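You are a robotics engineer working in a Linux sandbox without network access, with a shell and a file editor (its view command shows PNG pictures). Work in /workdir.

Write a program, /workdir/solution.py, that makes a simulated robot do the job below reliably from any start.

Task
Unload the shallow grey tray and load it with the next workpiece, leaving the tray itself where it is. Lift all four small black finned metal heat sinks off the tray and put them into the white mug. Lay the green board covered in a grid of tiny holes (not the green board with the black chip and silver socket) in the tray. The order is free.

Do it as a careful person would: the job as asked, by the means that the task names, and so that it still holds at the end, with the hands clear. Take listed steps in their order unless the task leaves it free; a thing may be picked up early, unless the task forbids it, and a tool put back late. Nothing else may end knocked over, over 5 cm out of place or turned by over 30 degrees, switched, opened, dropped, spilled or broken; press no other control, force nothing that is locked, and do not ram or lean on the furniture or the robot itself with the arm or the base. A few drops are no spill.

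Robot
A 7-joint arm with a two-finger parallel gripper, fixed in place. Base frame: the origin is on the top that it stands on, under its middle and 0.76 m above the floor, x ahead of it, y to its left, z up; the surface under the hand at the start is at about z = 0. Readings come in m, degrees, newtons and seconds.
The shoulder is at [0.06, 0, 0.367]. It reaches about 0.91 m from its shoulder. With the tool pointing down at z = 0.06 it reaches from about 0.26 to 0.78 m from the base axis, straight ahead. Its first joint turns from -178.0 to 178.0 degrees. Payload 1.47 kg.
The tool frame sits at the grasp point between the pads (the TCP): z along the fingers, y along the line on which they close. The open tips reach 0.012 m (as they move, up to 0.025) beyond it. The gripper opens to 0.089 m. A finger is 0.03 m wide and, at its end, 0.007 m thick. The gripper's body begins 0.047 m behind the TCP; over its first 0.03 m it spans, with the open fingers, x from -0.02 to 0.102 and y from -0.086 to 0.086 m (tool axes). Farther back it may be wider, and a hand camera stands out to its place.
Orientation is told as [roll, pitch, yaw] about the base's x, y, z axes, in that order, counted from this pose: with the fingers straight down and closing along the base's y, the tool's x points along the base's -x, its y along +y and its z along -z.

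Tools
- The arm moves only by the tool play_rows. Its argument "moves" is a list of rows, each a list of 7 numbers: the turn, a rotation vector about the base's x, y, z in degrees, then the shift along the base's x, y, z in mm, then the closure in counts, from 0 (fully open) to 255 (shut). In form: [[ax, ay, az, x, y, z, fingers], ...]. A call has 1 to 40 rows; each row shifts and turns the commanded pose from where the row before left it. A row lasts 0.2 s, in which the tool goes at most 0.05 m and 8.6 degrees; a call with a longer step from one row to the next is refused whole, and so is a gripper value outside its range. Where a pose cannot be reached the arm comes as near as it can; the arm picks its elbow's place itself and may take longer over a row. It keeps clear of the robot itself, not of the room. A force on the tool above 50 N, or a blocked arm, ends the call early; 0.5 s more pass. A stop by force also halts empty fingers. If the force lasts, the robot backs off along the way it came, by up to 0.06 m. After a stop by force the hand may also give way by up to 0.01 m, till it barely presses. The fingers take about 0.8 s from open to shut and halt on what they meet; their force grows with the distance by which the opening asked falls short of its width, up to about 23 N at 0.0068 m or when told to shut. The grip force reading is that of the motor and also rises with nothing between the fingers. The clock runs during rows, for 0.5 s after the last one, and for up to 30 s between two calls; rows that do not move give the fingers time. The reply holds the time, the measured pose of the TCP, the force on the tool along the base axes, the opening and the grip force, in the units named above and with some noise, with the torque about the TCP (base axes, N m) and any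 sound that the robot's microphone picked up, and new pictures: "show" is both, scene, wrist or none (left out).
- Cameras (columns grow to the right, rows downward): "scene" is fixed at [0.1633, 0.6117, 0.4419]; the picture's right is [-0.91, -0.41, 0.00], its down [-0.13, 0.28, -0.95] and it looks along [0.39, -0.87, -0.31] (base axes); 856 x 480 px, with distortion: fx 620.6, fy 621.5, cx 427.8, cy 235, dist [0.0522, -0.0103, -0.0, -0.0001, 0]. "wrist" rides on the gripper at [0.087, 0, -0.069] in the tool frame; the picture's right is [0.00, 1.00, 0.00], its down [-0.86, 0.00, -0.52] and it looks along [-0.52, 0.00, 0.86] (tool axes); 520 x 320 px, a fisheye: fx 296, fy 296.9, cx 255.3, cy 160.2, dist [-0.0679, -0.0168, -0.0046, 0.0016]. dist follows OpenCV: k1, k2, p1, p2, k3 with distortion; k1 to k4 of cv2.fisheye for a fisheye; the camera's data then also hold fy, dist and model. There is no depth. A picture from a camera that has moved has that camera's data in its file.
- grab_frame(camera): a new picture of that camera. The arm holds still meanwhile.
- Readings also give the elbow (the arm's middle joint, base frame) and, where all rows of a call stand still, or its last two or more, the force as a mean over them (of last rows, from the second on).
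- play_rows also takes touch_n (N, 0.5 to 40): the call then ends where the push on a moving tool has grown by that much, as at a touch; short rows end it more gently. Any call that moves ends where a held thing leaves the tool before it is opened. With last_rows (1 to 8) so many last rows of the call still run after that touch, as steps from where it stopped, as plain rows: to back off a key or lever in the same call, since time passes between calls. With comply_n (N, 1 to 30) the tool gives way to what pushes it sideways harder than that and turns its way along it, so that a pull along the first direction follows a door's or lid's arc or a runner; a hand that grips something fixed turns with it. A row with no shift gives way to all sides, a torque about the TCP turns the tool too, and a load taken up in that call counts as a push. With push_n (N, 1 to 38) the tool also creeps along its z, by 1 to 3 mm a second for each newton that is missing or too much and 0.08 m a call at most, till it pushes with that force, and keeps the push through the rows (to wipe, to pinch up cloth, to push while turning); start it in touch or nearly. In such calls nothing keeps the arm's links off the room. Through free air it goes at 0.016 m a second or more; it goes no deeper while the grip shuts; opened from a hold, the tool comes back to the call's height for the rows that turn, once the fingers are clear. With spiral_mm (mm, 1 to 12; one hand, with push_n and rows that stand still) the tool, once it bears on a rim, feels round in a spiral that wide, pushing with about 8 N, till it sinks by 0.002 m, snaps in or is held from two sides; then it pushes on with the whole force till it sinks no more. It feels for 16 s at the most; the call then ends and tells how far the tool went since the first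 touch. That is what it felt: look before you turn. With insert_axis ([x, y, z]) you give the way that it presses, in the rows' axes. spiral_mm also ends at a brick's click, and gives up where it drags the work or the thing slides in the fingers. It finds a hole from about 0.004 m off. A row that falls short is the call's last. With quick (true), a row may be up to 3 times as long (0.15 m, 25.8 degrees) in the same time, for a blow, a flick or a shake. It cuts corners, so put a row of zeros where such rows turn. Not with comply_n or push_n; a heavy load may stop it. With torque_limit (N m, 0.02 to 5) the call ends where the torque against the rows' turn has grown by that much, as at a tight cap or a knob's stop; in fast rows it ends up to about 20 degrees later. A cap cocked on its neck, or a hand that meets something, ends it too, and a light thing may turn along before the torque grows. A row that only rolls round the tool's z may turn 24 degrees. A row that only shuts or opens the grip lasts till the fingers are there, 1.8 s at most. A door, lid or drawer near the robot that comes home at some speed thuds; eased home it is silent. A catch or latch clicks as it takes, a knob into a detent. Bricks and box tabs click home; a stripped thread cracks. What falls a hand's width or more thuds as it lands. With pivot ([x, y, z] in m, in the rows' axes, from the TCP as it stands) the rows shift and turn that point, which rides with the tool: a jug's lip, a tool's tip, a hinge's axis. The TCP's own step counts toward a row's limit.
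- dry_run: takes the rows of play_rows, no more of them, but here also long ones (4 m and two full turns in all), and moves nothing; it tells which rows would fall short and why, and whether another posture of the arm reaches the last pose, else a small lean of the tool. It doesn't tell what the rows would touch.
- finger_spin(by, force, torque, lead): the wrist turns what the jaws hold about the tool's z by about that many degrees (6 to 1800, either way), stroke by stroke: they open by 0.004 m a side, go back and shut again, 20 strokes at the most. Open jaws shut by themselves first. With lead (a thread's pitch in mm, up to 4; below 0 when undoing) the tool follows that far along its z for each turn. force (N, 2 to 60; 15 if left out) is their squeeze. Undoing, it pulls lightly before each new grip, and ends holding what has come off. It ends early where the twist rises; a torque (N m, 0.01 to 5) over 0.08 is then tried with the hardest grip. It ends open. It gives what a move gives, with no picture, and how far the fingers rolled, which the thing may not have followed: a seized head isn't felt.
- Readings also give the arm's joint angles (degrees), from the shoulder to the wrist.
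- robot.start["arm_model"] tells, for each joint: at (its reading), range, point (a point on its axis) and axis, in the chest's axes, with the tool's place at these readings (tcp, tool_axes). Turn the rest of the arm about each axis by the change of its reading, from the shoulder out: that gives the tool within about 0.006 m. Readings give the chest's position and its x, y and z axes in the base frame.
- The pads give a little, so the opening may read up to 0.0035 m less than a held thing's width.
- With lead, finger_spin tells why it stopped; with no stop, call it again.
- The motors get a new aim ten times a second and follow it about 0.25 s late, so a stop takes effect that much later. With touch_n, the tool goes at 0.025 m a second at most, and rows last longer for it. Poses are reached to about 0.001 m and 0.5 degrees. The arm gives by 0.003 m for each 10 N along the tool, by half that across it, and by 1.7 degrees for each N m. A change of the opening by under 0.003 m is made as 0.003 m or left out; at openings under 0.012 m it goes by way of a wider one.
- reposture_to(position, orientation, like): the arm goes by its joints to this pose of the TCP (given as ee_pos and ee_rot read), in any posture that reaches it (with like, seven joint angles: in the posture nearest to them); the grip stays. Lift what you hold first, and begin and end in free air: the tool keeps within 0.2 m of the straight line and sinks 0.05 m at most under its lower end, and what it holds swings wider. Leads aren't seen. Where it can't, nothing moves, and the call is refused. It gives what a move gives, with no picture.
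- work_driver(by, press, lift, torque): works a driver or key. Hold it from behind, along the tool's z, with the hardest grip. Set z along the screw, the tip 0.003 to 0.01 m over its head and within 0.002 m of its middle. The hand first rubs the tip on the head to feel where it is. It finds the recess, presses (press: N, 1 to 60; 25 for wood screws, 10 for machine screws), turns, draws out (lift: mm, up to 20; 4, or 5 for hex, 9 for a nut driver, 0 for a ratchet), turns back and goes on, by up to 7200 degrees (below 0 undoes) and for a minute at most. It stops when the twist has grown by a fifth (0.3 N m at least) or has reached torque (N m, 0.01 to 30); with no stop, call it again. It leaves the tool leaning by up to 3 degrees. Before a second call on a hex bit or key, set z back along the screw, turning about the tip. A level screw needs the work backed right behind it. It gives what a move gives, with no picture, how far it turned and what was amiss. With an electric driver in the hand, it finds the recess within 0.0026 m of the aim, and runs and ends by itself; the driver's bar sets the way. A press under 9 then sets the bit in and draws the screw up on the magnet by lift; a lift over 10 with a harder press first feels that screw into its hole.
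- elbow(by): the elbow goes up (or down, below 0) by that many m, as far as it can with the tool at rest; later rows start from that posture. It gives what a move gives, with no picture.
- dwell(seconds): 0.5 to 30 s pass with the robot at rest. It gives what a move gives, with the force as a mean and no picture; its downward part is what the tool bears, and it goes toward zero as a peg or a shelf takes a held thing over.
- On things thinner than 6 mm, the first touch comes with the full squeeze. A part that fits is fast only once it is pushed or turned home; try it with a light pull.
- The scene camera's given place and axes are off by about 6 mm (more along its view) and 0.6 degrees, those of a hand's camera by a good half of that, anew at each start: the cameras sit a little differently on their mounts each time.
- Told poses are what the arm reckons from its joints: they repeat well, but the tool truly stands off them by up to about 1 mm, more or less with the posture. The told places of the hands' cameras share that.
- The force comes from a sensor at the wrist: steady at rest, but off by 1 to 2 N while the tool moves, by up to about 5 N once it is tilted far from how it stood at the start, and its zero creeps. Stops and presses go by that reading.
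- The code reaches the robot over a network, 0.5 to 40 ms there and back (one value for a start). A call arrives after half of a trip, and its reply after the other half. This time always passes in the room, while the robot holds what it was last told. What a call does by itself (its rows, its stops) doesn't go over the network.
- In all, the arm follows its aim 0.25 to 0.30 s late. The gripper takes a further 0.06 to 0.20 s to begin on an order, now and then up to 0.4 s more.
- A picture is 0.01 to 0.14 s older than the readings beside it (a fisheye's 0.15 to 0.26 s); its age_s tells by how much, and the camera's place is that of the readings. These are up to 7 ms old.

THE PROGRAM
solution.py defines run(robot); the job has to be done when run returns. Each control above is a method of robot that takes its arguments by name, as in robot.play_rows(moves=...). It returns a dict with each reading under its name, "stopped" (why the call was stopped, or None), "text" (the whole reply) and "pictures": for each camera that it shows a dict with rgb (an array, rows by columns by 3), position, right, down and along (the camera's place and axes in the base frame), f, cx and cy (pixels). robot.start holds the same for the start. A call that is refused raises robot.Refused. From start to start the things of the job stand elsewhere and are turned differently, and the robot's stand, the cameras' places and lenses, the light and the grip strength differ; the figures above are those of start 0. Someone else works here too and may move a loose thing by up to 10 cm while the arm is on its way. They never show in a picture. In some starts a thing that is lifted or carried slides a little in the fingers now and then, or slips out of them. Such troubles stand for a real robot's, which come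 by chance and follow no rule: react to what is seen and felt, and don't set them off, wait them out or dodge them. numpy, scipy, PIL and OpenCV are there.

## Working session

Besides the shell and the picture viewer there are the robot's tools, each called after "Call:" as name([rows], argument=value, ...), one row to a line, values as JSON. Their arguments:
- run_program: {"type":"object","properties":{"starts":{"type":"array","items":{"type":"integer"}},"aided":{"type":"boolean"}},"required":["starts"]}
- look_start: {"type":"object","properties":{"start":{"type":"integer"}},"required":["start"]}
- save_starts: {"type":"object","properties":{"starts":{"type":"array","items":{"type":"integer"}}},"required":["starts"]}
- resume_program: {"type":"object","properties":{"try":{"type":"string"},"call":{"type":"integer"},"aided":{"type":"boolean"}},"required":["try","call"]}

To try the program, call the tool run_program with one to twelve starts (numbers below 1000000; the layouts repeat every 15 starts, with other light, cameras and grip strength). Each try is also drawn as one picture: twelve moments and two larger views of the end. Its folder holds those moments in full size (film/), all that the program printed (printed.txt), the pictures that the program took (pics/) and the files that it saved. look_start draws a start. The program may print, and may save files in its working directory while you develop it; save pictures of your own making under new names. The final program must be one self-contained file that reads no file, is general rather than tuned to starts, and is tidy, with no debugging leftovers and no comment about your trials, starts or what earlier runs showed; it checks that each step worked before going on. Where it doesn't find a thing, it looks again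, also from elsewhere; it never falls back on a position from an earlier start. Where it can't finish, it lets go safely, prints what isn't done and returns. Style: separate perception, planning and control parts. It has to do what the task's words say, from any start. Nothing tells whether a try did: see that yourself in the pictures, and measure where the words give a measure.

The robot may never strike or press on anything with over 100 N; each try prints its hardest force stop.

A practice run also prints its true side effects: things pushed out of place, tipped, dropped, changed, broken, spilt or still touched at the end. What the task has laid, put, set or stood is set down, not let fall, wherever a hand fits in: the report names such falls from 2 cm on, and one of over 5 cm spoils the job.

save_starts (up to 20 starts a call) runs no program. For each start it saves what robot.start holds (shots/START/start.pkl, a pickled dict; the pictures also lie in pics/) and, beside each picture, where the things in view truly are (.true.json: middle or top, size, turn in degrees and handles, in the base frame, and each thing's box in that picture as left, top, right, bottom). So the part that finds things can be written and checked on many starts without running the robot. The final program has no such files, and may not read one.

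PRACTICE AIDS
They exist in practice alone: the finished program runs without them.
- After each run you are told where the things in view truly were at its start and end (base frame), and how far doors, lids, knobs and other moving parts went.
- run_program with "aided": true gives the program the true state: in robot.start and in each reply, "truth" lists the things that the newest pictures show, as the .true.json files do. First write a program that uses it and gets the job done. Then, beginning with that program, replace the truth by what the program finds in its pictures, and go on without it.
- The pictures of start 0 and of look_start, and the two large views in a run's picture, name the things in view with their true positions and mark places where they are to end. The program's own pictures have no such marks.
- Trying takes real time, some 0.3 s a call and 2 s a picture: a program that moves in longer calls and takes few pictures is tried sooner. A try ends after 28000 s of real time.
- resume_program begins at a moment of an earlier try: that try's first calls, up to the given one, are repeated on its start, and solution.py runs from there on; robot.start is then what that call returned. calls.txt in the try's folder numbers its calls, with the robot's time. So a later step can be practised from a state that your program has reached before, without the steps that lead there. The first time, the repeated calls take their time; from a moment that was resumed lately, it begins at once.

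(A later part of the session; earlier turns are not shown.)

View /workdir/runs/018_start63/film.png

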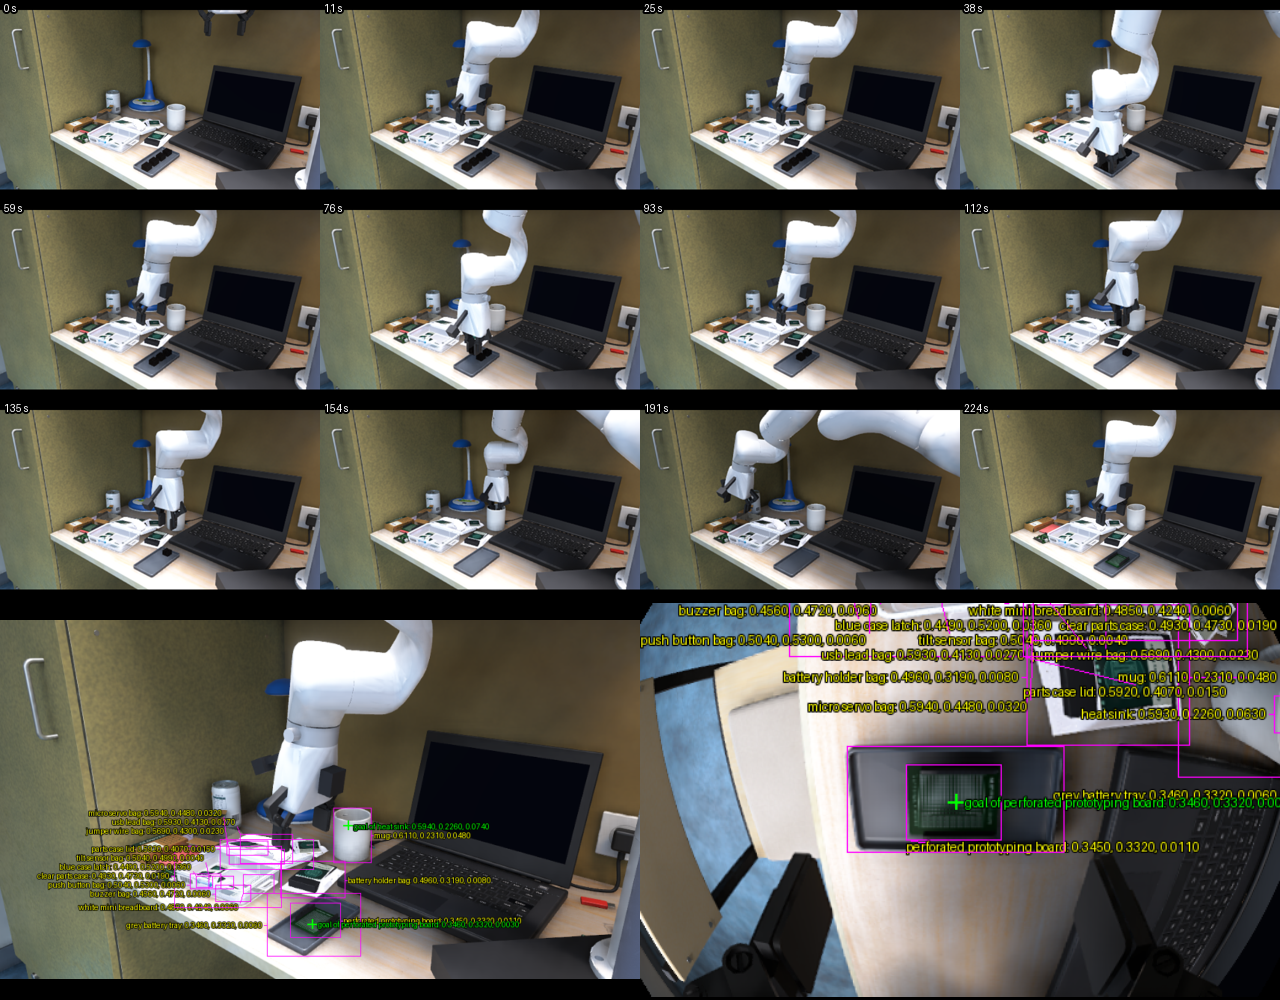

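Call:
run_program(starts=[120,121,122,123,124,125,126,127,128,129,130,131])

```text
start 120: the program ran to its end; ended at 234 s after 156 calls; force stops 0; side effects: none; picture: runs/019_start120/film.png
truly, at the start (base frame, m): heat sink middle [0.43, 0.043, 0.012], turned 180.0 degrees; mug middle [0.545, -0.269, 0.048], turned -30.0 degrees; heat sink middle [0.43, 0.008, 0.012], turned 180.0 degrees; heat sink middle [0.43, -0.028, 0.012], turned 180.0 degrees; heat sink middle [0.438, -0.069, 0.012], turned 176.0 degrees; perforated prototyping board middle [0.797, -0.021, 0.013], turned -172.0 degrees; grey battery tray top [0.43, -0.01, 0.003], turned -90.0 degrees; grey battery tray middle [0.43, -0.01, 0.006], turned -90.0 degrees; blue case latch middle [0.635, 0.05, 0.036], turned to 24.0 degrees (shut 0.0, open 168.0)
truly, at the end (base frame, m): mug middle [0.545, -0.269, 0.048], turned -30.0 degrees; heat sink middle [0.529, -0.255, 0.063], turned 179.0 degrees; perforated prototyping board middle [0.43, -0.012, 0.011], turned -179.0 degrees; grey battery tray top [0.427, -0.01, 0.003], turned -90.0 degrees; grey battery tray middle [0.427, -0.01, 0.006], turned -90.0 degrees; battery holder bag middle [0.526, -0.125, 0.008], turned 13.0 degrees; white mini breadboard middle [0.593, -0.043, 0.006], turned -177.0 degrees; buzzer bag middle [0.606, 0.011, 0.006], turned -87.0 degrees; blue case latch middle [0.635, 0.05, 0.036], turned to 24.0 degrees (shut 0.0, open 168.0); clear parts case middle [0.633, -0.014, 0.019], turned -173.0 degrees; jumper wire bag middle [0.656, -0.098, 0.023], turned -173.0 degrees; tilt sensor bag middle [0.659, -0.004, 0.004], turned 86.0 degrees; push button bag middle [0.682, 0.018, 0.006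], turned -51.0 degrees; usb lead bag middle [0.662, -0.127, 0.027], turned -173.0 degrees; parts case lid middle [0.656, -0.131, 0.015], turned to 191.4 degrees (shut 0.0, open 194.0); micro servo bag middle [0.687, -0.103, 0.032], turned -91.0 degrees
truly, parts that move: blue case latch turns from 0 (shut) to 168 (open) degrees: 24 at the start, 24 to 24 on the way, 24 at the end; parts case lid turns from 0 (shut) to 194 (open) degrees: 191.4 at the start, 191.4 to 191.4 on the way, 191.4 at the end; brown box flap turns from 0 (shut) to 150 (open) degrees: -0 at the start, -0 to -0 on the way, -0 at the end
Setback: the heat sink is no longer where it was seen.

start 121: the program ran to its end; ended at 223 s after 150 calls; force stops 0; side effects: none; picture: runs/019_start121/film.png
truly, at the start (base frame, m): heat sink middle [0.309, 0.37, 0.012], turned -135.0 degrees; mug middle [0.611, 0.231, 0.048], turned 15.0 degrees; heat sink middle [0.334, 0.345, 0.012], turned -135.0 degrees; heat sink middle [0.359, 0.32, 0.012], turned -135.0 degrees; heat sink middle [0.384, 0.295, 0.012], turned -135.0 degrees; perforated prototyping board middle [0.613, 0.585, 0.013], turned -126.0 degrees; grey battery tray top [0.346, 0.332, 0.003], turned -45.0 degrees; grey battery tray middle [0.346, 0.332, 0.006], turned -45.0 degrees
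truly, at the end (base frame, m): mug middle [0.611, 0.231, 0.048], turned 15.0 degrees; heat sink middle [0.594, 0.225, 0.063], turned -131.0 degrees; perforated prototyping board middle [0.345, 0.331, 0.011], turned -135.0 degrees; grey battery tray top [0.345, 0.332, 0.003], turned -45.0 degrees; grey battery tray middle [0.345, 0.332, 0.006], turned -45.0 degrees; battery holder bag middle [0.496, 0.319, 0.008], turned 58.0 degrees; white mini breadboard middle [0.484, 0.425, 0.006], turned -131.0 degrees; buzzer bag middle [0.456, 0.472, 0.006], turned -42.0 degrees; blue case latch middle [0.448, 0.52, 0.036], turned to 24.0 degrees (shut 0.0, open 168.0); clear parts case middle [0.493, 0.473, 0.019], turned -128.0 degrees; jumper wire bag middle [0.568, 0.43, 0.023], turned -128.0 degrees; tilt sensor bag middle [0.504, 0.499, 0.004], turned 131.0 degrees; usb lead bag middle [0.593, 0.414, 0.027], turned -128.0 degrees; push button bag middle [0.504, 0.53, 0.006], turned -6.0 degrees; parts case lid middle [0.592, 0.408, 0.015], turned to 191.4 degrees (shut 0.0, open 194.0); micro servo bag middle [0.594, 0.448, 0.032], turned -46.0 degrees
truly, parts that move: blue case latch turns from 0 (shut) to 168 (open) degrees: 24 at the start, 24 to 24 on the way, 24 at the end; parts case lid turns from 0 (shut) to 194 (open) degrees: 191.4 at the start, 191.4 to 191.4 on the way, 191.4 at the end; brown box flap turns from 0 (shut) to 150 (open) degrees: -0 at the start, -0 to -0 on the way, -0 at the end

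start 122: the program ran to its end; ended at 236 s after 162 calls; force stops 0; side effects: none; picture: runs/019_start122/film.png
truly, at the start (base frame, m): heat sink middle [0.53, 0.043, 0.012], turned -180.0 degrees; mug middle [0.646, -0.269, 0.048], turned -30.0 degrees; heat sink middle [0.53, 0.008, 0.012], turned -180.0 degrees; heat sink middle [0.53, -0.028, 0.012], turned -180.0 degrees; heat sink middle [0.53, -0.063, 0.012], turned -180.0 degrees; perforated prototyping board middle [0.897, -0.02, 0.013], turned -171.0 degrees; grey battery tray top [0.53, -0.01, 0.003], turned -90.0 degrees
truly, at the end (base frame, m): mug middle [0.646, -0.269, 0.048], turned -30.0 degrees; perforated prototyping board middle [0.531, -0.012, 0.011], turned -180.0 degrees; grey battery tray top [0.53, -0.01, 0.003], turned -90.0 degrees; grey battery tray middle [0.53, -0.01, 0.006], turned -90.0 degrees; battery holder bag middle [0.626, -0.125, 0.008], turned 13.0 degrees; white mini breadboard middle [0.693, -0.042, 0.006], turned -177.0 degrees; buzzer bag middle [0.706, 0.011, 0.006], turned -87.0 degrees; blue case latch middle [0.735, 0.051, 0.036], turned to 24.0 degrees (shut 0.0, open 168.0); clear parts case middle [0.733, -0.014, 0.019], turned -173.0 degrees; jumper wire bag middle [0.756, -0.098, 0.023], turned -173.0 degrees; tilt sensor bag middle [0.759, -0.004, 0.004], turned 86.0 degrees; usb lead bag middle [0.762, -0.127, 0.027], turned -173.0 degrees; push button bag middle [0.782, 0.018, 0.006], turned -51.0 degrees; parts case lid middle [0.756, -0.13, 0.015], turned to 191.4 degrees (shut 0.0, open 194.0); micro servo bag middle [0.787, -0.103, 0.032], turned -91.0 degrees; 220 ohm resistor bag middle [0.706, -0.2, 0.02],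 turned -131.0 degrees
truly, parts that move: blue case latch turns from 0 (shut) to 168 (open) degrees: 24 at the start, 24 to 24 on the way, 24 at the end; parts case lid turns from 0 (shut) to 194 (open) degrees: 191.4 at the start, 191.4 to 191.4 on the way, 191.4 at the end; brown box flap turns from 0 (shut) to 150 (open) degrees: -0 at the start, -0 to -0 on the way, -0 at the end
Setback: the heat sink is no longer where it was seen.

start 123: the program ran to its end; ended at 218 s after 147 calls; force stops 0; side effects: none; picture: runs/019_start123/film.png
truly, at the start (base frame, m): heat sink middle [0.309, 0.37, 0.012], turned -135.0 degrees; mug middle [0.611, 0.231, 0.048], turned 15.0 degrees; heat sink middle [0.334, 0.345, 0.012], turned -135.0 degrees; heat sink middle [0.359, 0.32, 0.012], turned -135.0 degrees; heat sink middle [0.384, 0.295, 0.012], turned -135.0 degrees; perforated prototyping board middle [0.613, 0.585, 0.013], turned -126.0 degrees; grey battery tray top [0.346, 0.332, 0.003], turned -45.0 degrees
truly, at the end (base frame, m): mug middle [0.61, 0.231, 0.048], turned 15.0 degrees; heat sink middle [0.591, 0.226, 0.063], turned -131.0 degrees; perforated prototyping board middle [0.344, 0.326, 0.011], turned -137.0 degrees; grey battery tray top [0.344, 0.33, 0.003], turned -45.0 degrees; grey battery tray middle [0.344, 0.33, 0.006], turned -45.0 degrees; battery holder bag middle [0.496, 0.319, 0.008], turned 58.0 degrees; white mini breadboard middle [0.484, 0.425, 0.006], turned -131.0 degrees; buzzer bag middle [0.456, 0.472, 0.006], turned -42.0 degrees; blue case latch middle [0.448, 0.52, 0.036], turned to 24.0 degrees (shut 0.0, open 168.0); clear parts case middle [0.493, 0.473, 0.019], turned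 -128.0 degrees; jumper wire bag middle [0.568, 0.43, 0.023], turned -128.0 degrees; tilt sensor bag middle [0.504, 0.499, 0.004], turned 131.0 degrees; usb lead bag middle [0.593, 0.414, 0.027], turned -128.0 degrees; push button bag middle [0.504, 0.53, 0.006], turned -6.0 degrees; parts case lid middle [0.592, 0.408, 0.015], turned to 191.4 degrees (shut 0.0, open 194.0); 220 ohm resistor bag middle [0.605, 0.322, 0.02], turned -86.0 degrees
truly, parts that move: blue case latch turns from 0 (shut) to 168 (open) degrees: 24 at the start, 24 to 24 on the way, 24 at the end; parts case lid turns from 0 (shut) to 194 (open) degrees: 191.4 at the start, 191.4 to 191.4 on the way, 191.4 at the end; brown box flap turns from 0 (shut) to 150 (open) degrees: -0 at the start, -0 to -0 on the way, -0 at the end

start 124: the program ran to its end; ended at 1209 s after 875 calls; force stops 0; side effects: none; picture: runs/019_start124/film.png
truly, at the start (base frame, m): heat sink middle [0.53, 0.043, 0.012], turned 180.0 degrees; mug middle [0.645, -0.269, 0.048], turned -30.0 degrees; heat sink middle [0.53, 0.008, 0.012], turned 180.0 degrees; heat sink middle [0.53, -0.028, 0.012], turned 180.0 degrees; heat sink middle [0.53, -0.063, 0.012], turned 180.0 degrees; perforated prototyping board middle [0.897, -0.021, 0.013], turned -172.0 degrees; grey battery tray top [0.53, -0.01, 0.003], turned -90.0 degrees; grey battery tray middle [0.53, -0.01, 0.006], turned -90.0 degrees; battery holder bag middle [0.626, -0.125, 0.008], turned 13.0 degrees; black laptop middle [0.401, -0.242, 0.011], turned -134.0 degrees; torch middle [0.3, -0.32, 0.58], turned -170.0 degrees; white mini breadboard middle [0.693, -0.043, 0.006], turned -177.0 degrees; enter key middle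 [0.279, -0.247, 0.022], slid to -0.0 (shut 0.0, open 0.002); notebook middle [0.54, -0.35, 0.565], turned -176.0 degrees; blue case latch middle [0.735, 0.05, 0.036], turned to 24.0 degrees (shut 0.0, open 168.0); buzzer bag middle [0.706, 0.01, 0.006], turned -87.0 degrees
truly, at the end (base frame, m): mug middle [0.645, -0.269, 0.048], turned -30.0 degrees; perforated prototyping board middle [0.673, -0.002, 0.033], turned 167.0 degrees; grey battery tray top [0.53, -0.01, 0.003], turned -90.0 degrees; grey battery tray middle [0.53, -0.01, 0.006], turned -90.0 degrees; battery holder bag middle [0.626, -0.125, 0.008], turned 13.0 degrees; white mini breadboard middle [0.693, -0.043, 0.006], turned -177.0 degrees; buzzer bag middle [0.715, 0.011, 0.006], turned -96.0 degrees; black laptop middle [0.401, -0.242, 0.011], turned -134.0 degrees; blue case latch middle [0.735, 0.05, 0.036], turned to 24.0 degrees (shut 0.0, open 168.0); clear parts case middle [0.733, -0.014, 0.019], turned -173.0 degrees; enter key middle [0.279, -0.247, 0.022], slid to -0.0 (shut 0.0, open 0.002); tilt sensor bag middle [0.761, -0.005, 0.004], turned 86.0 degrees; jumper wire bag middle [0.756, -0.098, 0.023], turned -173.0 degrees; push button bag middle [0.782, 0.018, 0.006], turned -50.0 degrees; 220 ohm resistor bag middle [0.705, -0.2, 0.02], turned -131.0 degrees; usb lead bag middle [0.762, -0.128, 0.027], turned -173.0 degrees
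truly, parts that move: enter key slides from 0 (shut) to 2 (open) mm: -0 at the start, -0 to -0 on the way, -0 at the end; blue case latch turns from 0 (shut) to 168 (open) degrees: 24 at the start, 24 to 24 on the way, 24 at the end; parts case lid turns from 0 (shut) to 194 (open) degrees: 191.4 at the start, 191.4 to 191.4 on the way, 191.4 at the end; brown box flap turns from 0 (shut) to 150 (open) degrees: -0 at the start, -0 to -0 on the way, -0 at the end
Setback: it slipped out of the fingers.
Setback: the perforated board was not found.
Setback: the perforated board was not found.
Setback: the perforated board was not found.
Setback: the perforated board was not found.
Setback: the perforated board was not found.
Setback: the perforated board was not found.
Setback: the perforated board was not found.
Not done: the perforated board is not in the tray.

start 125: the program ran to its end; ended at 269 s after 180 calls; force stops 0; side effects: none; picture: runs/019_start125/film.png
truly, at the start (base frame, m): heat sink middle [0.309, 0.37, 0.012], turned -135.0 degrees; mug middle [0.611, 0.231, 0.048], turned 15.0 degrees; heat sink middle [0.334, 0.345, 0.012], turned -135.0 degrees; heat sink middle [0.359, 0.32, 0.012], turned -135.0 degrees; heat sink middle [0.384, 0.295, 0.012], turned -135.0 degrees; perforated prototyping board middle [0.613, 0.585, 0.013], turned -126.0 degrees; grey battery tray top [0.346, 0.332, 0.003], turned -45.0 degrees; grey battery tray middle [0.346, 0.332, 0.006], turned -45.0 degrees; black laptop middle [0.419, 0.077, 0.011], turned -89.0 degrees; battery holder bag middle [0.496, 0.319, 0.008], turned 58.0 degrees; enter key middle [0.337, -0.012, 0.022], slid to -0.0 (shut 0.0, open 0.002); white mini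 breadboard middle [0.484, 0.425, 0.006], turned -131.0 degrees; laptop lid middle [0.523, -0.038, 0.138], turned to 106.0 degrees (shut 0.0, open 125.0); buzzer bag middle [0.456, 0.472, 0.006], turned -42.0 degrees; blue case latch middle [0.448, 0.52, 0.036], turned to 24.0 degrees (shut 0.0, open 168.0); clear parts case middle [0.493, 0.473, 0.019], turned -128.0 degrees
truly, at the end (base frame, m): mug middle [0.611, 0.231, 0.048], turned 15.0 degrees; heat sink middle [0.592, 0.228, 0.063], turned -130.0 degrees; perforated prototyping board middle [0.344, 0.329, 0.011], turned -135.0 degrees; grey battery tray top [0.344, 0.33, 0.003], turned -45.0 degrees; grey battery tray middle [0.344, 0.33, 0.006], turned -45.0 degrees; battery holder bag middle [0.496, 0.319, 0.008], turned 58.0 degrees; white mini breadboard middle [0.484, 0.425, 0.006], turned -131.0 degrees; buzzer bag middle [0.456, 0.472, 0.006], turned -42.0 degrees; blue case latch middle [0.448, 0.52, 0.036], turned to 24.0 degrees (shut 0.0, open 168.0); clear parts case middle [0.493, 0.473, 0.019], turned -128.0 degrees; jumper wire bag middle [0.568, 0.43, 0.023], turned -128.0 degrees; tilt sensor bag middle [0.504, 0.499, 0.004], turned 131.0 degrees; usb lead bag middle [0.593, 0.414, 0.027], turned -128.0 degrees; push button bag middle [0.504, 0.53, 0.006], turned -6.0 degrees; parts case lid middle [0.592, 0.408, 0.015], turned to 191.4 degrees (shut 0.0, open 194.0); micro servo bag middle [0.594, 0.448, 0.032], turned -46.0 degrees
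truly, parts that move: enter key slides from 0 (shut) to 2 (open) mm: -0 at the start, -0 to -0 on the way, -0 at the end; laptop lid turns from 0 (shut) to 125 (open) degrees: 106 at the start, 106 to 106 on the way, 106 at the end; blue case latch turns from 0 (shut) to 168 (open) degrees: 24 at the start, 24 to 24 on the way, 24 at the end; parts case lid turns from 0 (shut) to 194 (open) degrees: 191.4 at the start, 191.4 to 191.4 on the way, 191.4 at the end; brown box flap turns from 0 (shut) to 150 (open) degrees: -0 at the start, -0 to -0 on the way, -0 at the end
Setback: it slipped out of the fingers.

start 126: the program ran to its end; ended at 222 s after 150 calls; force stops 0; side effects: none; picture: runs/019_start126/film.png
truly, at the start (base frame, m): heat sink middle [0.53, 0.043, 0.012], turned 180.0 degrees; mug middle [0.645, -0.269, 0.048], turned -30.0 degrees; heat sink middle [0.53, 0.008, 0.012], turned 180.0 degrees; heat sink middle [0.53, -0.028, 0.012], turned 180.0 degrees; heat sink middle [0.53, -0.063, 0.012], turned 180.0 degrees; perforated prototyping board middle [0.897, -0.021, 0.013], turned -172.0 degrees; grey battery tray top [0.53, -0.01, 0.003], turned -90.0 degrees; torch middle [0.3, -0.32, 0.58], turned -170.0 degrees; glue stick middle [0.17, -0.32, 0.607], turned 180.0 degrees; notebook middle [0.54, -0.35, 0.565], turned -176.0 degrees; laptop lid middle [0.393, -0.397, 0.138], turned to 106.0 degrees (shut 0.0, open 125.0); enter key middle [0.279, -0.247, 0.022], slid to -0.0 (shut 0.0, open 0.002); laptop power button middle [0.264, -0.33, 0.022], slid to -0.0 (shut 0.0, open 0.002); black laptop middle [0.401, -0.242, 0.011], turned -134.0 degrees; transistor bag middle [0.15, -0.207, 0.005]; laptop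 charger mains plug middle [0.17, -0.453, 0.1], turned 180.0 degrees
truly, at the end (base frame, m): mug middle [0.645, -0.269, 0.048], turned -30.0 degrees; heat sink middle [0.629, -0.26, 0.063], turned 179.0 degrees; perforated prototyping board middle [0.53, -0.013, 0.011], turned 179.0 degrees; grey battery tray top [0.53, -0.01, 0.003], turned -90.0 degrees; grey battery tray middle [0.53, -0.01, 0.006], turned -90.0 degrees; battery holder bag middle [0.626, -0.125, 0.008], turned 13.0 degrees; white mini breadboard middle [0.693, -0.043, 0.006], turned -177.0 degrees; buzzer bag middle [0.706, 0.01, 0.006], turned -87.0 degrees; blue case latch middle [0.735, 0.05, 0.036], turned to 24.0 degrees (shut 0.0, open 168.0); clear parts case middle [0.733, -0.014, 0.019], turned -173.0 degrees; jumper wire bag middle [0.756, -0.098, 0.023], turned -173.0 degrees; tilt sensor bag middle [0.759, -0.004, 0.004], turned 86.0 degrees; usb lead bag middle [0.762, -0.128, 0.027], turned -173.0 degrees; push button bag middle [0.782, 0.018, 0.006], turned -51.0 degrees; parts case lid middle [0.756, -0.131, 0.015], turned to 191.4 degrees (shut 0.0, open 194.0); micro servo bag middle [0.787, -0.103, 0.032], turned -91.0 degrees
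truly, parts that move: laptop lid turns from 0 (shut) to 125 (open) degrees: 106 at the start, 106 to 106 on the way, 106 at the end; enter key slides from 0 (shut) to 2 (open) mm: -0 at the start, -0 to -0 on the way, -0 at the end; laptop power button slides from 0 (shut) to 2 (open) mm: -0 at the start, -0 to -0 on the way, -0 at the end; blue case latch turns from 0 (shut) to 168 (open) degrees: 24 at the start, 24 to 24 on the way, 24 at the end; parts case lid turns from 0 (shut) to 194 (open) degrees: 191.4 at the start, 191.4 to 191.4 on the way, 191.4 at the end; brown box flap turns from 0 (shut) to 150 (open) degrees: -0 at the start, -0 to -0 on the way, -0 at the end

start 127: the program ran to its end; ended at 229 s after 151 calls; force stops 0; side effects: none; picture: runs/019_start127/film.png
truly, at the start (base frame, m): heat sink middle [0.309, 0.37, 0.012], turned -135.0 degrees; mug middle [0.611, 0.231, 0.048], turned 15.0 degrees; heat sink middle [0.334, 0.345, 0.012], turned -135.0 degrees; heat sink middle [0.359, 0.32, 0.012], turned -135.0 degrees; heat sink middle [0.384, 0.295, 0.012], turned -135.0 degrees; perforated prototyping board middle [0.614, 0.585, 0.013], turned -126.0 degrees; grey battery tray top [0.346, 0.332, 0.003], turned -45.0 degrees; laptop lid middle [0.523, -0.038, 0.138], turned to 106.0 degrees (shut 0.0, open 125.0); black laptop middle [0.419, 0.077, 0.011], turned -89.0 degrees; enter key middle [0.337, -0.013, 0.022], slid to -0.0 (shut 0.0, open 0.002); laptop power button middle [0.384, -0.082, 0.022], slid to -0.0 (shut 0.0, open 0.002); grey battery tray middle [0.346, 0.332, 0.006], turned -45.0 degrees
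truly, at the end (base frame, m): mug middle [0.611, 0.231, 0.048], turned 15.0 degrees; heat sink middle [0.594, 0.229, 0.063], turned -131.0 degrees; perforated prototyping board middle [0.348, 0.332, 0.011], turned -135.0 degrees; grey battery tray top [0.346, 0.332, 0.003], turned -45.0 degrees; grey battery tray middle [0.346, 0.332, 0.006], turned -45.0 degrees; battery holder bag middle [0.496, 0.319, 0.008], turned 58.0 degrees; white mini breadboard middle [0.485, 0.424, 0.006], turned -132.0 degrees; buzzer bag middle [0.456, 0.472, 0.006], turned -42.0 degrees; blue case latch middle [0.449, 0.52, 0.036], turned to 24.0 degrees (shut 0.0, open 168.0); clear parts case middle [0.493, 0.473, 0.019], turned -128.0 degrees; jumper wire bag middle [0.569, 0.43, 0.023], turned -128.0 degrees; tilt sensor bag middle [0.504, 0.499, 0.004], turned 131.0 degrees; usb lead bag middle [0.593, 0.413, 0.027], turned -128.0 degrees; push button bag middle [0.504, 0.53, 0.006], turned -6.0 degrees; parts case lid middle [0.592, 0.407, 0.015], turned to 191.4 degrees (shut 0.0, open 194.0); micro servo bag middle [0.594, 0.448, 0.032], turned -46.0 degrees
truly, parts that move: laptop lid turns from 0 (shut) to 125 (open) degrees: 106 at the start, 106 to 106 on the way, 106 at the end; enter key slides from 0 (shut) to 2 (open) mm: -0 at the start, -0 to -0 on the way, -0 at the end; laptop power button slides from 0 (shut) to 2 (open) mm: -0 at the start, -0 to -0 on the way, -0 at the end; blue case latch turns from 0 (shut) to 168 (open) degrees: 24 at the start, 24 to 24 on the way, 24 at the end; parts case lid turns from 0 (shut) to 194 (open) degrees: 191.4 at the start, 191.4 to 191.4 on the way, 191.4 at the end; brown box flap turns from 0 (shut) to 150 (open) degrees: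 -0 at the start, -0 to -0 on the way, -0 at the end

start 128: the program ran to its end; ended at 239 s after 162 calls; force stops 0; side effects: none; picture: runs/019_start128/film.png
truly, at the start (base frame, m): heat sink middle [0.53, 0.043, 0.012], turned -180.0 degrees; mug middle [0.646, -0.269, 0.048], turned -30.0 degrees; heat sink middle [0.53, 0.008, 0.012], turned -180.0 degrees; heat sink middle [0.53, -0.028, 0.012], turned -180.0 degrees; heat sink middle [0.53, -0.063, 0.012], turned -180.0 degrees; perforated prototyping board middle [0.897, -0.02, 0.013], turned -171.0 degrees; grey battery tray top [0.53, -0.01, 0.003], turned -90.0 degrees
truly, at the end (base frame, m): mug middle [0.645, -0.269, 0.048], turned -30.0 degrees; heat sink middle [0.629, -0.261, 0.063], turned 180.0 degrees; perforated prototyping board middle [0.529, -0.01, 0.011], turned -180.0 degrees; grey battery tray top [0.53, -0.01, 0.003], turned -90.0 degrees; grey battery tray middle [0.53, -0.01, 0.006], turned -90.0 degrees; battery holder bag middle [0.626, -0.125, 0.008], turned 13.0 degrees; white mini breadboard middle [0.693, -0.042, 0.006], turned -177.0 degrees; buzzer bag middle [0.706, 0.011, 0.006], turned -87.0 degrees; blue case latch middle [0.735, 0.051, 0.036], turned to 24.0 degrees (shut 0.0, open 168.0); clear parts case middle [0.733, -0.014, 0.019], turned -173.0 degrees; jumper wire bag middle [0.756, -0.098, 0.023], turned -173.0 degrees; tilt sensor bag middle [0.759, -0.004, 0.004], turned 86.0 degrees; push button bag middle [0.782, 0.018, 0.006], turned -51.0 degrees; usb lead bag middle [0.762, -0.127, 0.027], turned -173.0 degrees; parts case lid middle [0.756, -0.13, 0.015], turned to 191.4 degrees (shut 0.0, open 194.0); micro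 servo bag middle [0.787, -0.103, 0.032], turned -91.0 degrees
truly, parts that move: blue case latch turns from 0 (shut) to 168 (open) degrees: 24 at the start, 24 to 24 on the way, 24 at the end; parts case lid turns from 0 (shut) to 194 (open) degrees: 191.4 at the start, 191.4 to 191.4 on the way, 191.4 at the end; brown box flap turns from 0 (shut) to 150 (open) degrees: -0 at the start, -0 to -0 on the way, -0 at the end
Setback: the grasp missed.

start 129: the program ran to its end; ended at 218 s after 147 calls; force stops 0; side effects: none; picture: runs/019_start129/film.png
truly, at the start (base frame, m): heat sink middle [0.309, 0.37, 0.012], turned -135.0 degrees; mug middle [0.611, 0.231, 0.048], turned 15.0 degrees; heat sink middle [0.334, 0.345, 0.012], turned -135.0 degrees; heat sink middle [0.359, 0.32, 0.012], turned -135.0 degrees; heat sink middle [0.384, 0.295, 0.012], turned -135.0 degrees; perforated prototyping board middle [0.614, 0.585, 0.013], turned -126.0 degrees; grey battery tray top [0.346, 0.332, 0.003], turned -45.0 degrees
truly, at the end (base frame, m): mug middle [0.611, 0.231, 0.048], turned 14.0 degrees; heat sink middle [0.594, 0.228, 0.063], turned -131.0 degrees; perforated prototyping board middle [0.345, 0.334, 0.011], turned -135.0 degrees; grey battery tray top [0.346, 0.332, 0.003], turned -45.0 degrees; grey battery tray middle [0.346, 0.332, 0.006], turned -45.0 degrees; battery holder bag middle [0.496, 0.319, 0.008], turned 58.0 degrees; white mini breadboard middle [0.485, 0.424, 0.006], turned -132.0 degrees; buzzer bag middle [0.456, 0.472, 0.006], turned -42.0 degrees; blue case latch middle [0.449, 0.52, 0.036], turned to 24.0 degrees (shut 0.0, open 168.0); clear parts case middle [0.493, 0.473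, 0.019], turned -128.0 degrees; tilt sensor bag middle [0.504, 0.499, 0.004], turned 131.0 degrees; jumper wire bag middle [0.569, 0.43, 0.023], turned -128.0 degrees; push button bag middle [0.504, 0.53, 0.006], turned -6.0 degrees; usb lead bag middle [0.593, 0.413, 0.027], turned -128.0 degrees; parts case lid middle [0.592, 0.407, 0.015], turned to 191.4 degrees (shut 0.0, open 194.0); micro servo bag middle [0.594, 0.448, 0.032], turned -46.0 degrees
truly, parts that move: blue case latch turns from 0 (shut) to 168 (open) degrees: 24 at the start, 24 to 24 on the way, 24 at the end; parts case lid turns from 0 (shut) to 194 (open) degrees: 191.4 at the start, 191.4 to 191.4 on the way, 191.4 at the end; brown box flap turns from 0 (shut) to 150 (open) degrees: -0 at the start, -0 to -0 on the way, -0 at the end

start 130: the program ran to its end; ended at 266 s after 179 calls; force stops 0; side effects: none; picture: runs/019_start130/film.png
truly, at the start (base frame, m): heat sink middle [0.53, 0.043, 0.012], turned -180.0 degrees; mug middle [0.646, -0.269, 0.048], turned -30.0 degrees; heat sink middle [0.53, 0.008, 0.012], turned -180.0 degrees; heat sink middle [0.53, -0.028, 0.012], turned -180.0 degrees; heat sink middle [0.53, -0.063, 0.012], turned -180.0 degrees; perforated prototyping board middle [0.897, -0.02, 0.013], turned -171.0 degrees; grey battery tray top [0.53, -0.01, 0.003], turned -90.0 degrees; laptop lid middle [0.393, -0.397, 0.138], turned to 106.0 degrees (shut 0.0, open 125.0); enter key middle [0.28, -0.247, 0.022], slid to -0.0 (shut 0.0, open 0.002); black laptop middle [0.401, -0.242, 0.011], turned -134.0 degrees; laptop power button middle [0.264, -0.33, 0.022], slid to -0.0 (shut 0.0, open 0.002); transistor bag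 middle [0.15, -0.207, 0.005]; laptop charger mains plug middle [0.17, -0.453, 0.1], turned -180.0 degrees; grey battery tray middle [0.53, -0.01, 0.006], turned -90.0 degrees; red usb stick middle [0.184, -0.366, 0.004], turned -165.0 degrees; battery holder bag middle [0.626, -0.125, 0.008], turned 13.0 degrees
truly, at the end (base frame, m): mug middle [0.646, -0.269, 0.048], turned -30.0 degrees; heat sink middle [0.63, -0.259, 0.063], turned 178.0 degrees; perforated prototyping board middle [0.53, -0.014, 0.011], turned -180.0 degrees; grey battery tray top [0.53, -0.01, 0.003], turned -90.0 degrees; grey battery tray middle [0.53, -0.01, 0.006], turned -90.0 degrees; battery holder bag middle [0.626, -0.125, 0.008], turned 13.0 degrees; white mini breadboard middle [0.693, -0.042, 0.006], turned -177.0 degrees; buzzer bag middle [0.706, 0.011, 0.006], turned -87.0 degrees; blue case latch middle [0.735, 0.051, 0.036], turned to 24.0 degrees (shut 0.0, open 168.0); clear parts case middle [0.733, -0.014, 0.019], turned -173.0 degrees; jumper wire bag middle [0.756, -0.098, 0.023], turned -173.0 degrees; tilt sensor bag middle [0.759, -0.004, 0.004], turned 86.0 degrees; push button bag middle [0.771, 0.019, 0.006], turned -59.0 degrees; usb lead bag middle [0.762, -0.127, 0.027], turned -173.0 degrees; parts case lid middle [0.757, -0.13, 0.015], turned to 191.4 degrees (shut 0.0, open 194.0); micro servo bag middle [0.787, -0.103, 0.032], turned -91.0 degrees
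truly, parts that move: laptop lid turns from 0 (shut) to 125 (open) degrees: 106 at the start, 106 to 106 on the way, 106 at the end; enter key slides from 0 (shut) to 2 (open) mm: -0 at the start, -0 to -0 on the way, -0 at the end; laptop power button slides from 0 (shut) to 2 (open) mm: -0 at the start, -0 to -0 on the way, -0 at the end; blue case latch turns from 0 (shut) to 168 (open) degrees: 24 at the start, 24 to 24 on the way, 24 at the end; parts case lid turns from 0 (shut) to 194 (open) degrees: 191.4 at the start, 191.4 to 191.4 on the way, 191.4 at the end; brown box flap turns from 0 (shut) to 150 (open) degrees: -0 at the start, -0 to -0 on the way, -0 at the end
Setback: it slipped out of the fingers.

start 131: the program ran to its end; ended at 218 s after 150 calls; force stops 0; side effects: none; picture: runs/019_start131/film.png
truly, at the start (base frame, m): heat sink middle [0.309, 0.37, 0.012], turned -135.0 degrees; mug middle [0.611, 0.231, 0.048], turned 15.0 degrees; heat sink middle [0.334, 0.345, 0.012], turned -135.0 degrees; heat sink middle [0.359, 0.32, 0.012], turned -135.0 degrees; heat sink middle [0.384, 0.295, 0.012], turned -135.0 degrees; perforated prototyping board middle [0.613, 0.585, 0.013], turned -126.0 degrees; grey battery tray top [0.346, 0.332, 0.003], turned -45.0 degrees; blue case latch middle [0.448, 0.52, 0.036], turned to 24.0 degrees (shut 0.0, open 168.0); grey battery tray middle [0.346, 0.332, 0.006], turned -45.0 degrees; white mini breadboard middle [0.484, 0.425, 0.006], turned -131.0 degrees; buzzer bag middle [0.456, 0.472, 0.006], turned -42.0 degrees; battery holder bag middle [0.496, 0.319, 0.008], turned 58.0 degrees; clear parts case middle [0.493, 0.473, 0.019], turned -128.0 degrees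; jumper wire bag middle [0.568, 0.43, 0.023], turned -128.0 degrees; micro servo bag middle [0.594, 0.448, 0.032], turned -46.0 degrees; usb lead bag middle [0.593, 0.414, 0.027], turned -128.0 degrees
truly, at the end (base frame, m): mug middle [0.611, 0.231, 0.048], turned 14.0 degrees; heat sink middle [0.594, 0.229, 0.063], turned -131.0 degrees; perforated prototyping board middle [0.348, 0.331, 0.011], turned -135.0 degrees; grey battery tray top [0.346, 0.332, 0.003], turned -45.0 degrees; grey battery tray middle [0.346, 0.332, 0.006], turned -45.0 degrees; battery holder bag middle [0.496, 0.319, 0.008], turned 58.0 degrees; white mini breadboard middle [0.484, 0.425, 0.006], turned -131.0 degrees; buzzer bag middle [0.456, 0.472, 0.006], turned -42.0 degrees; blue case latch middle [0.448, 0.52, 0.036], turned to 24.0 degrees (shut 0.0, open 168.0); clear parts case middle [0.493, 0.473, 0.019], turned -128.0 degrees; jumper wire bag middle [0.568, 0.43, 0.023], turned -128.0 degrees; tilt sensor bag middle [0.504, 0.499, 0.004], turned 131.0 degrees; usb lead bag middle [0.593, 0.414, 0.027], turned -128.0 degrees; push button bag middle [0.504, 0.53, 0.006], turned -6.0 degrees; parts case lid middle [0.592, 0.408, 0.015], turned to 191.4 degrees (shut 0.0, open 194.0); micro servo bag middle [0.594, 0.448, 0.032], turned -46.0 degrees
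truly, parts that move: blue case latch turns from 0 (shut) to 168 (open) degrees: 24 at the start, 24 to 24 on the way, 24 at the end; parts case lid turns from 0 (shut) to 194 (open) degrees: 191.4 at the start, 191.4 to 191.4 on the way, 191.4 at the end; brown box flap turns from 0 (shut) to 150 (open) degrees: -0 at the start, -0 to -0 on the way, -0 at the end
```

View /workdir/runs/019_start124/film.png

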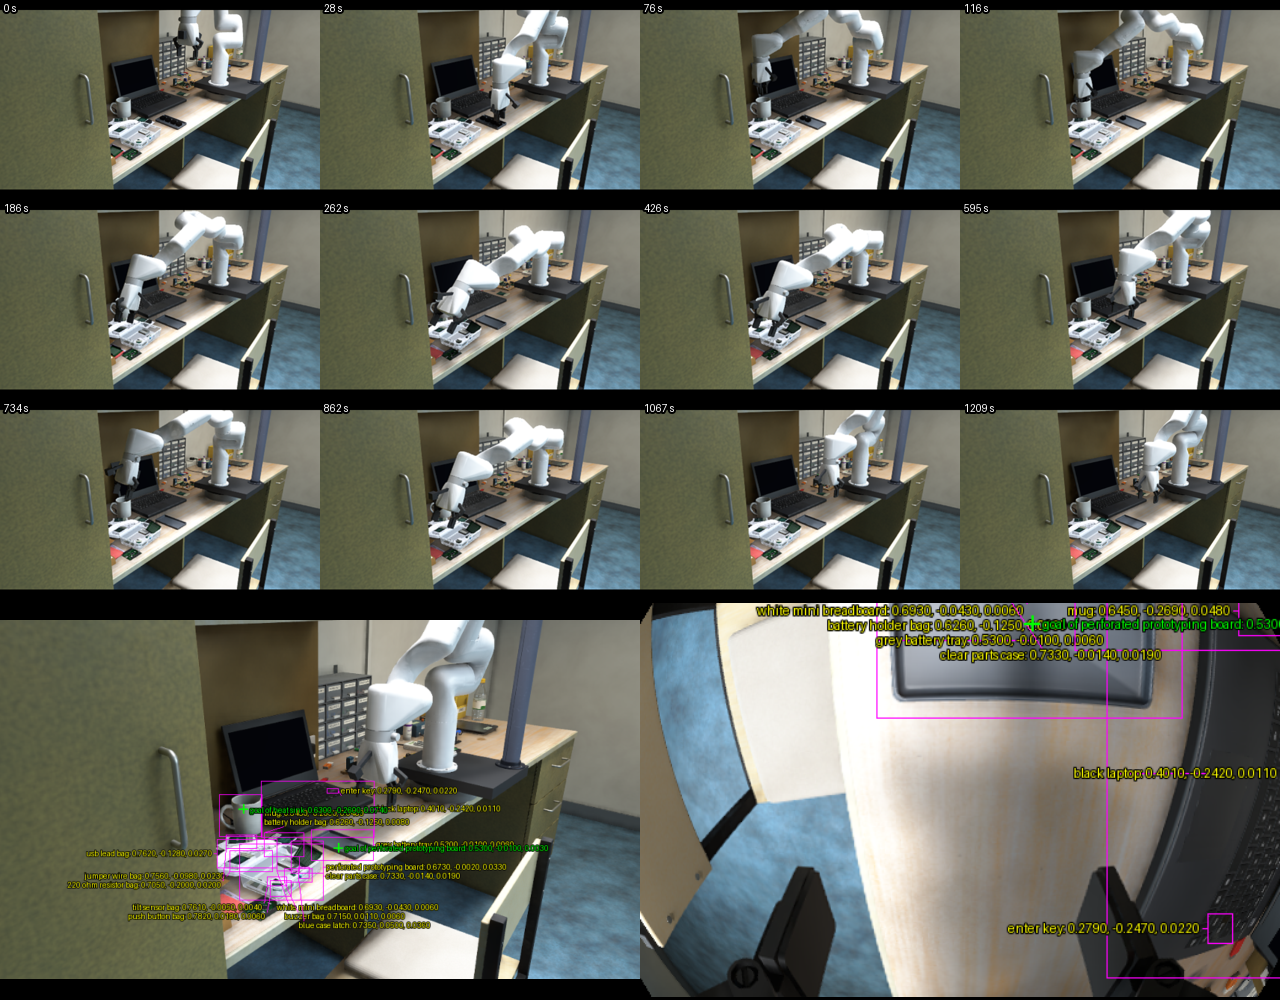

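```bash
cd /workdir && cp solution.py /workdir/dev/solution_019.py; ls runs/019_start124 runs/019_start124/pics | head -30; ls runs/019_start124/pics | wc -l; for s in 124 125 130 128; do echo == $s; grep -n -i -B4 -A2 "left the\|stopped" runs/019_start$s/calls.txt | cut -c1-220 | head -40; done; sed -n 125,150p runs/019_start124/calls.txt | cut -c1-200
```

```text
runs/019_start124:
calls.txt
film
film.png
pics
printed.txt
solution.py

runs/019_start124/pics:
000_scene.json
000_scene.png
000_wrist.json
000_wrist.png
001_scene.json
001_scene.png
005_wrist.json
005_wrist.png
009_wrist.json
009_wrist.png
013_wrist.json
013_wrist.png
014_scene.json
014_scene.png
017_wrist.json
017_wrist.png
025_wrist.json
025_wrist.png
034_wrist.json
034_wrist.png
037_wrist.json
486
== 124
== 125
== 130
== 128
125 176.8 s dwell
126 176.8 s grab_frame
127 184.8 s play_rows
128 185.8 s dwell
129 185.8 s grab_frame
130 186.8 s play_rows
131 188.3 s play_rows
132 191.8 s play_rows
133 192.8 s dwell
134 192.8 s grab_frame
135 195.6 s play_rows
136 196.7 s play_rows
137 197.9 s play_rows
138 199.4 s play_rows
139 202.2 s play_rows
140 203.3 s play_rows
141 205.1 s play_rows
142 208.0 s play_rows
143 209.0 s dwell
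144 209.0 s grab_frame
145 211.9 s play_rows
146 212.9 s dwell
147 212.9 s grab_frame
148 216.1 s play_rows
149 217.0 s play_rows
150 218.0 s dwell
```

```bash
cd /workdir && ls runs/019_start124/pics | grep png | sed -n 24,60p | tr '\n' ' '; cat runs/019_start124/pics/144_wrist.json; python - <<'EOF'
import cv2,numpy as np,glob
fs=sorted(glob.glob('/workdir/runs/019_start124/pics/*_wrist.png'))
fs=[f for f in fs if 134<=int(f.split('/')[-1][:3])<=166][:9]
ims=[cv2.putText(cv2.imread(f),f.split('/')[-1],(5,20),0,.6,(255,0,255),2) for f in fs]
while len(ims)%3: ims.append(ims[0]*0)
cv2.imwrite('/tmp/c.png',np.vstack([np.hstack(ims[i:i+3]) for i in range(0,len(ims),3)]))
EOF
```

```text
126_wrist.png 133_wrist.png 136_wrist.png 140_wrist.png 144_wrist.png 147_wrist.png 151_wrist.png 155_wrist.png 160_wrist.png 172_wrist.png 175_wrist.png 179_wrist.png 183_wrist.png 186_wrist.png 190_wrist.png 195_wrist.png 198_wrist.png 201_wrist.png 207_wrist.png 210_wrist.png 213_wrist.png 218_wrist.png 222_wrist.png 225_wrist.png 228_wrist.png 233_wrist.png 236_wrist.png 239_wrist.png 242_wrist.png 247_wrist.png 251_wrist.png 254_wrist.png 257_wrist.png 262_wrist.png 266_wrist.png 269_wrist.png 272_wrist.png {"position": [0.8977, -0.0216, 0.2221], "right": [-0.0248, -0.9997, 0.0018], "down": [-0.9997, 0.0248, -0.0042], "along": [0.0041, -0.0019, -1.0], "f": 296.0, "cx": 255.3, "cy": 160.2, "fy": 296.9, "dist": [-0.0679, -0.0168, -0.0046, 0.0016], "model": "fisheye", "age_s": 0.197}
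```

View /tmp/c.png

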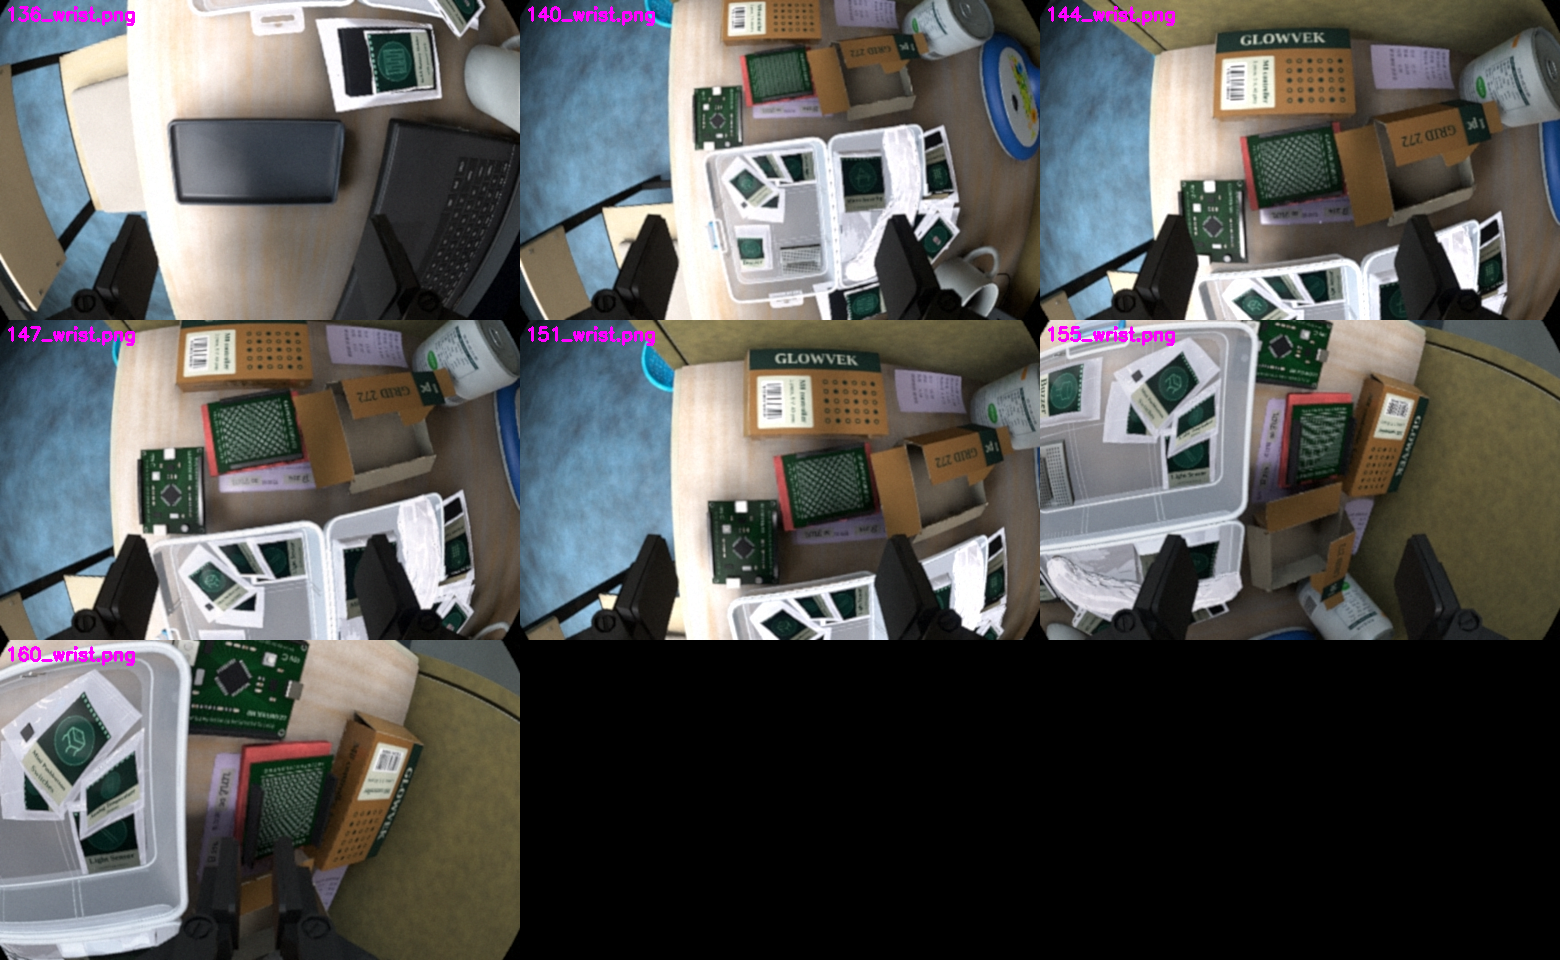

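```bash
cd /workdir && python - <<'EOF'
import cv2,numpy as np,glob
fs=sorted(glob.glob('/workdir/runs/019_start124/pics/*_wrist.png'))
fs=[f for f in fs if 161<=int(f.split('/')[-1][:3])<=300][:9]
ims=[cv2.putText(cv2.imread(f),f.split('/')[-1],(5,20),0,.6,(255,0,255),2) for f in fs]
while len(ims)%3: ims.append(ims[0]*0)
cv2.imwrite('/tmp/c.png',np.vstack([np.hstack(ims[i:i+3]) for i in range(0,len(ims),3)]))
EOF
```

```text
(no output)
```

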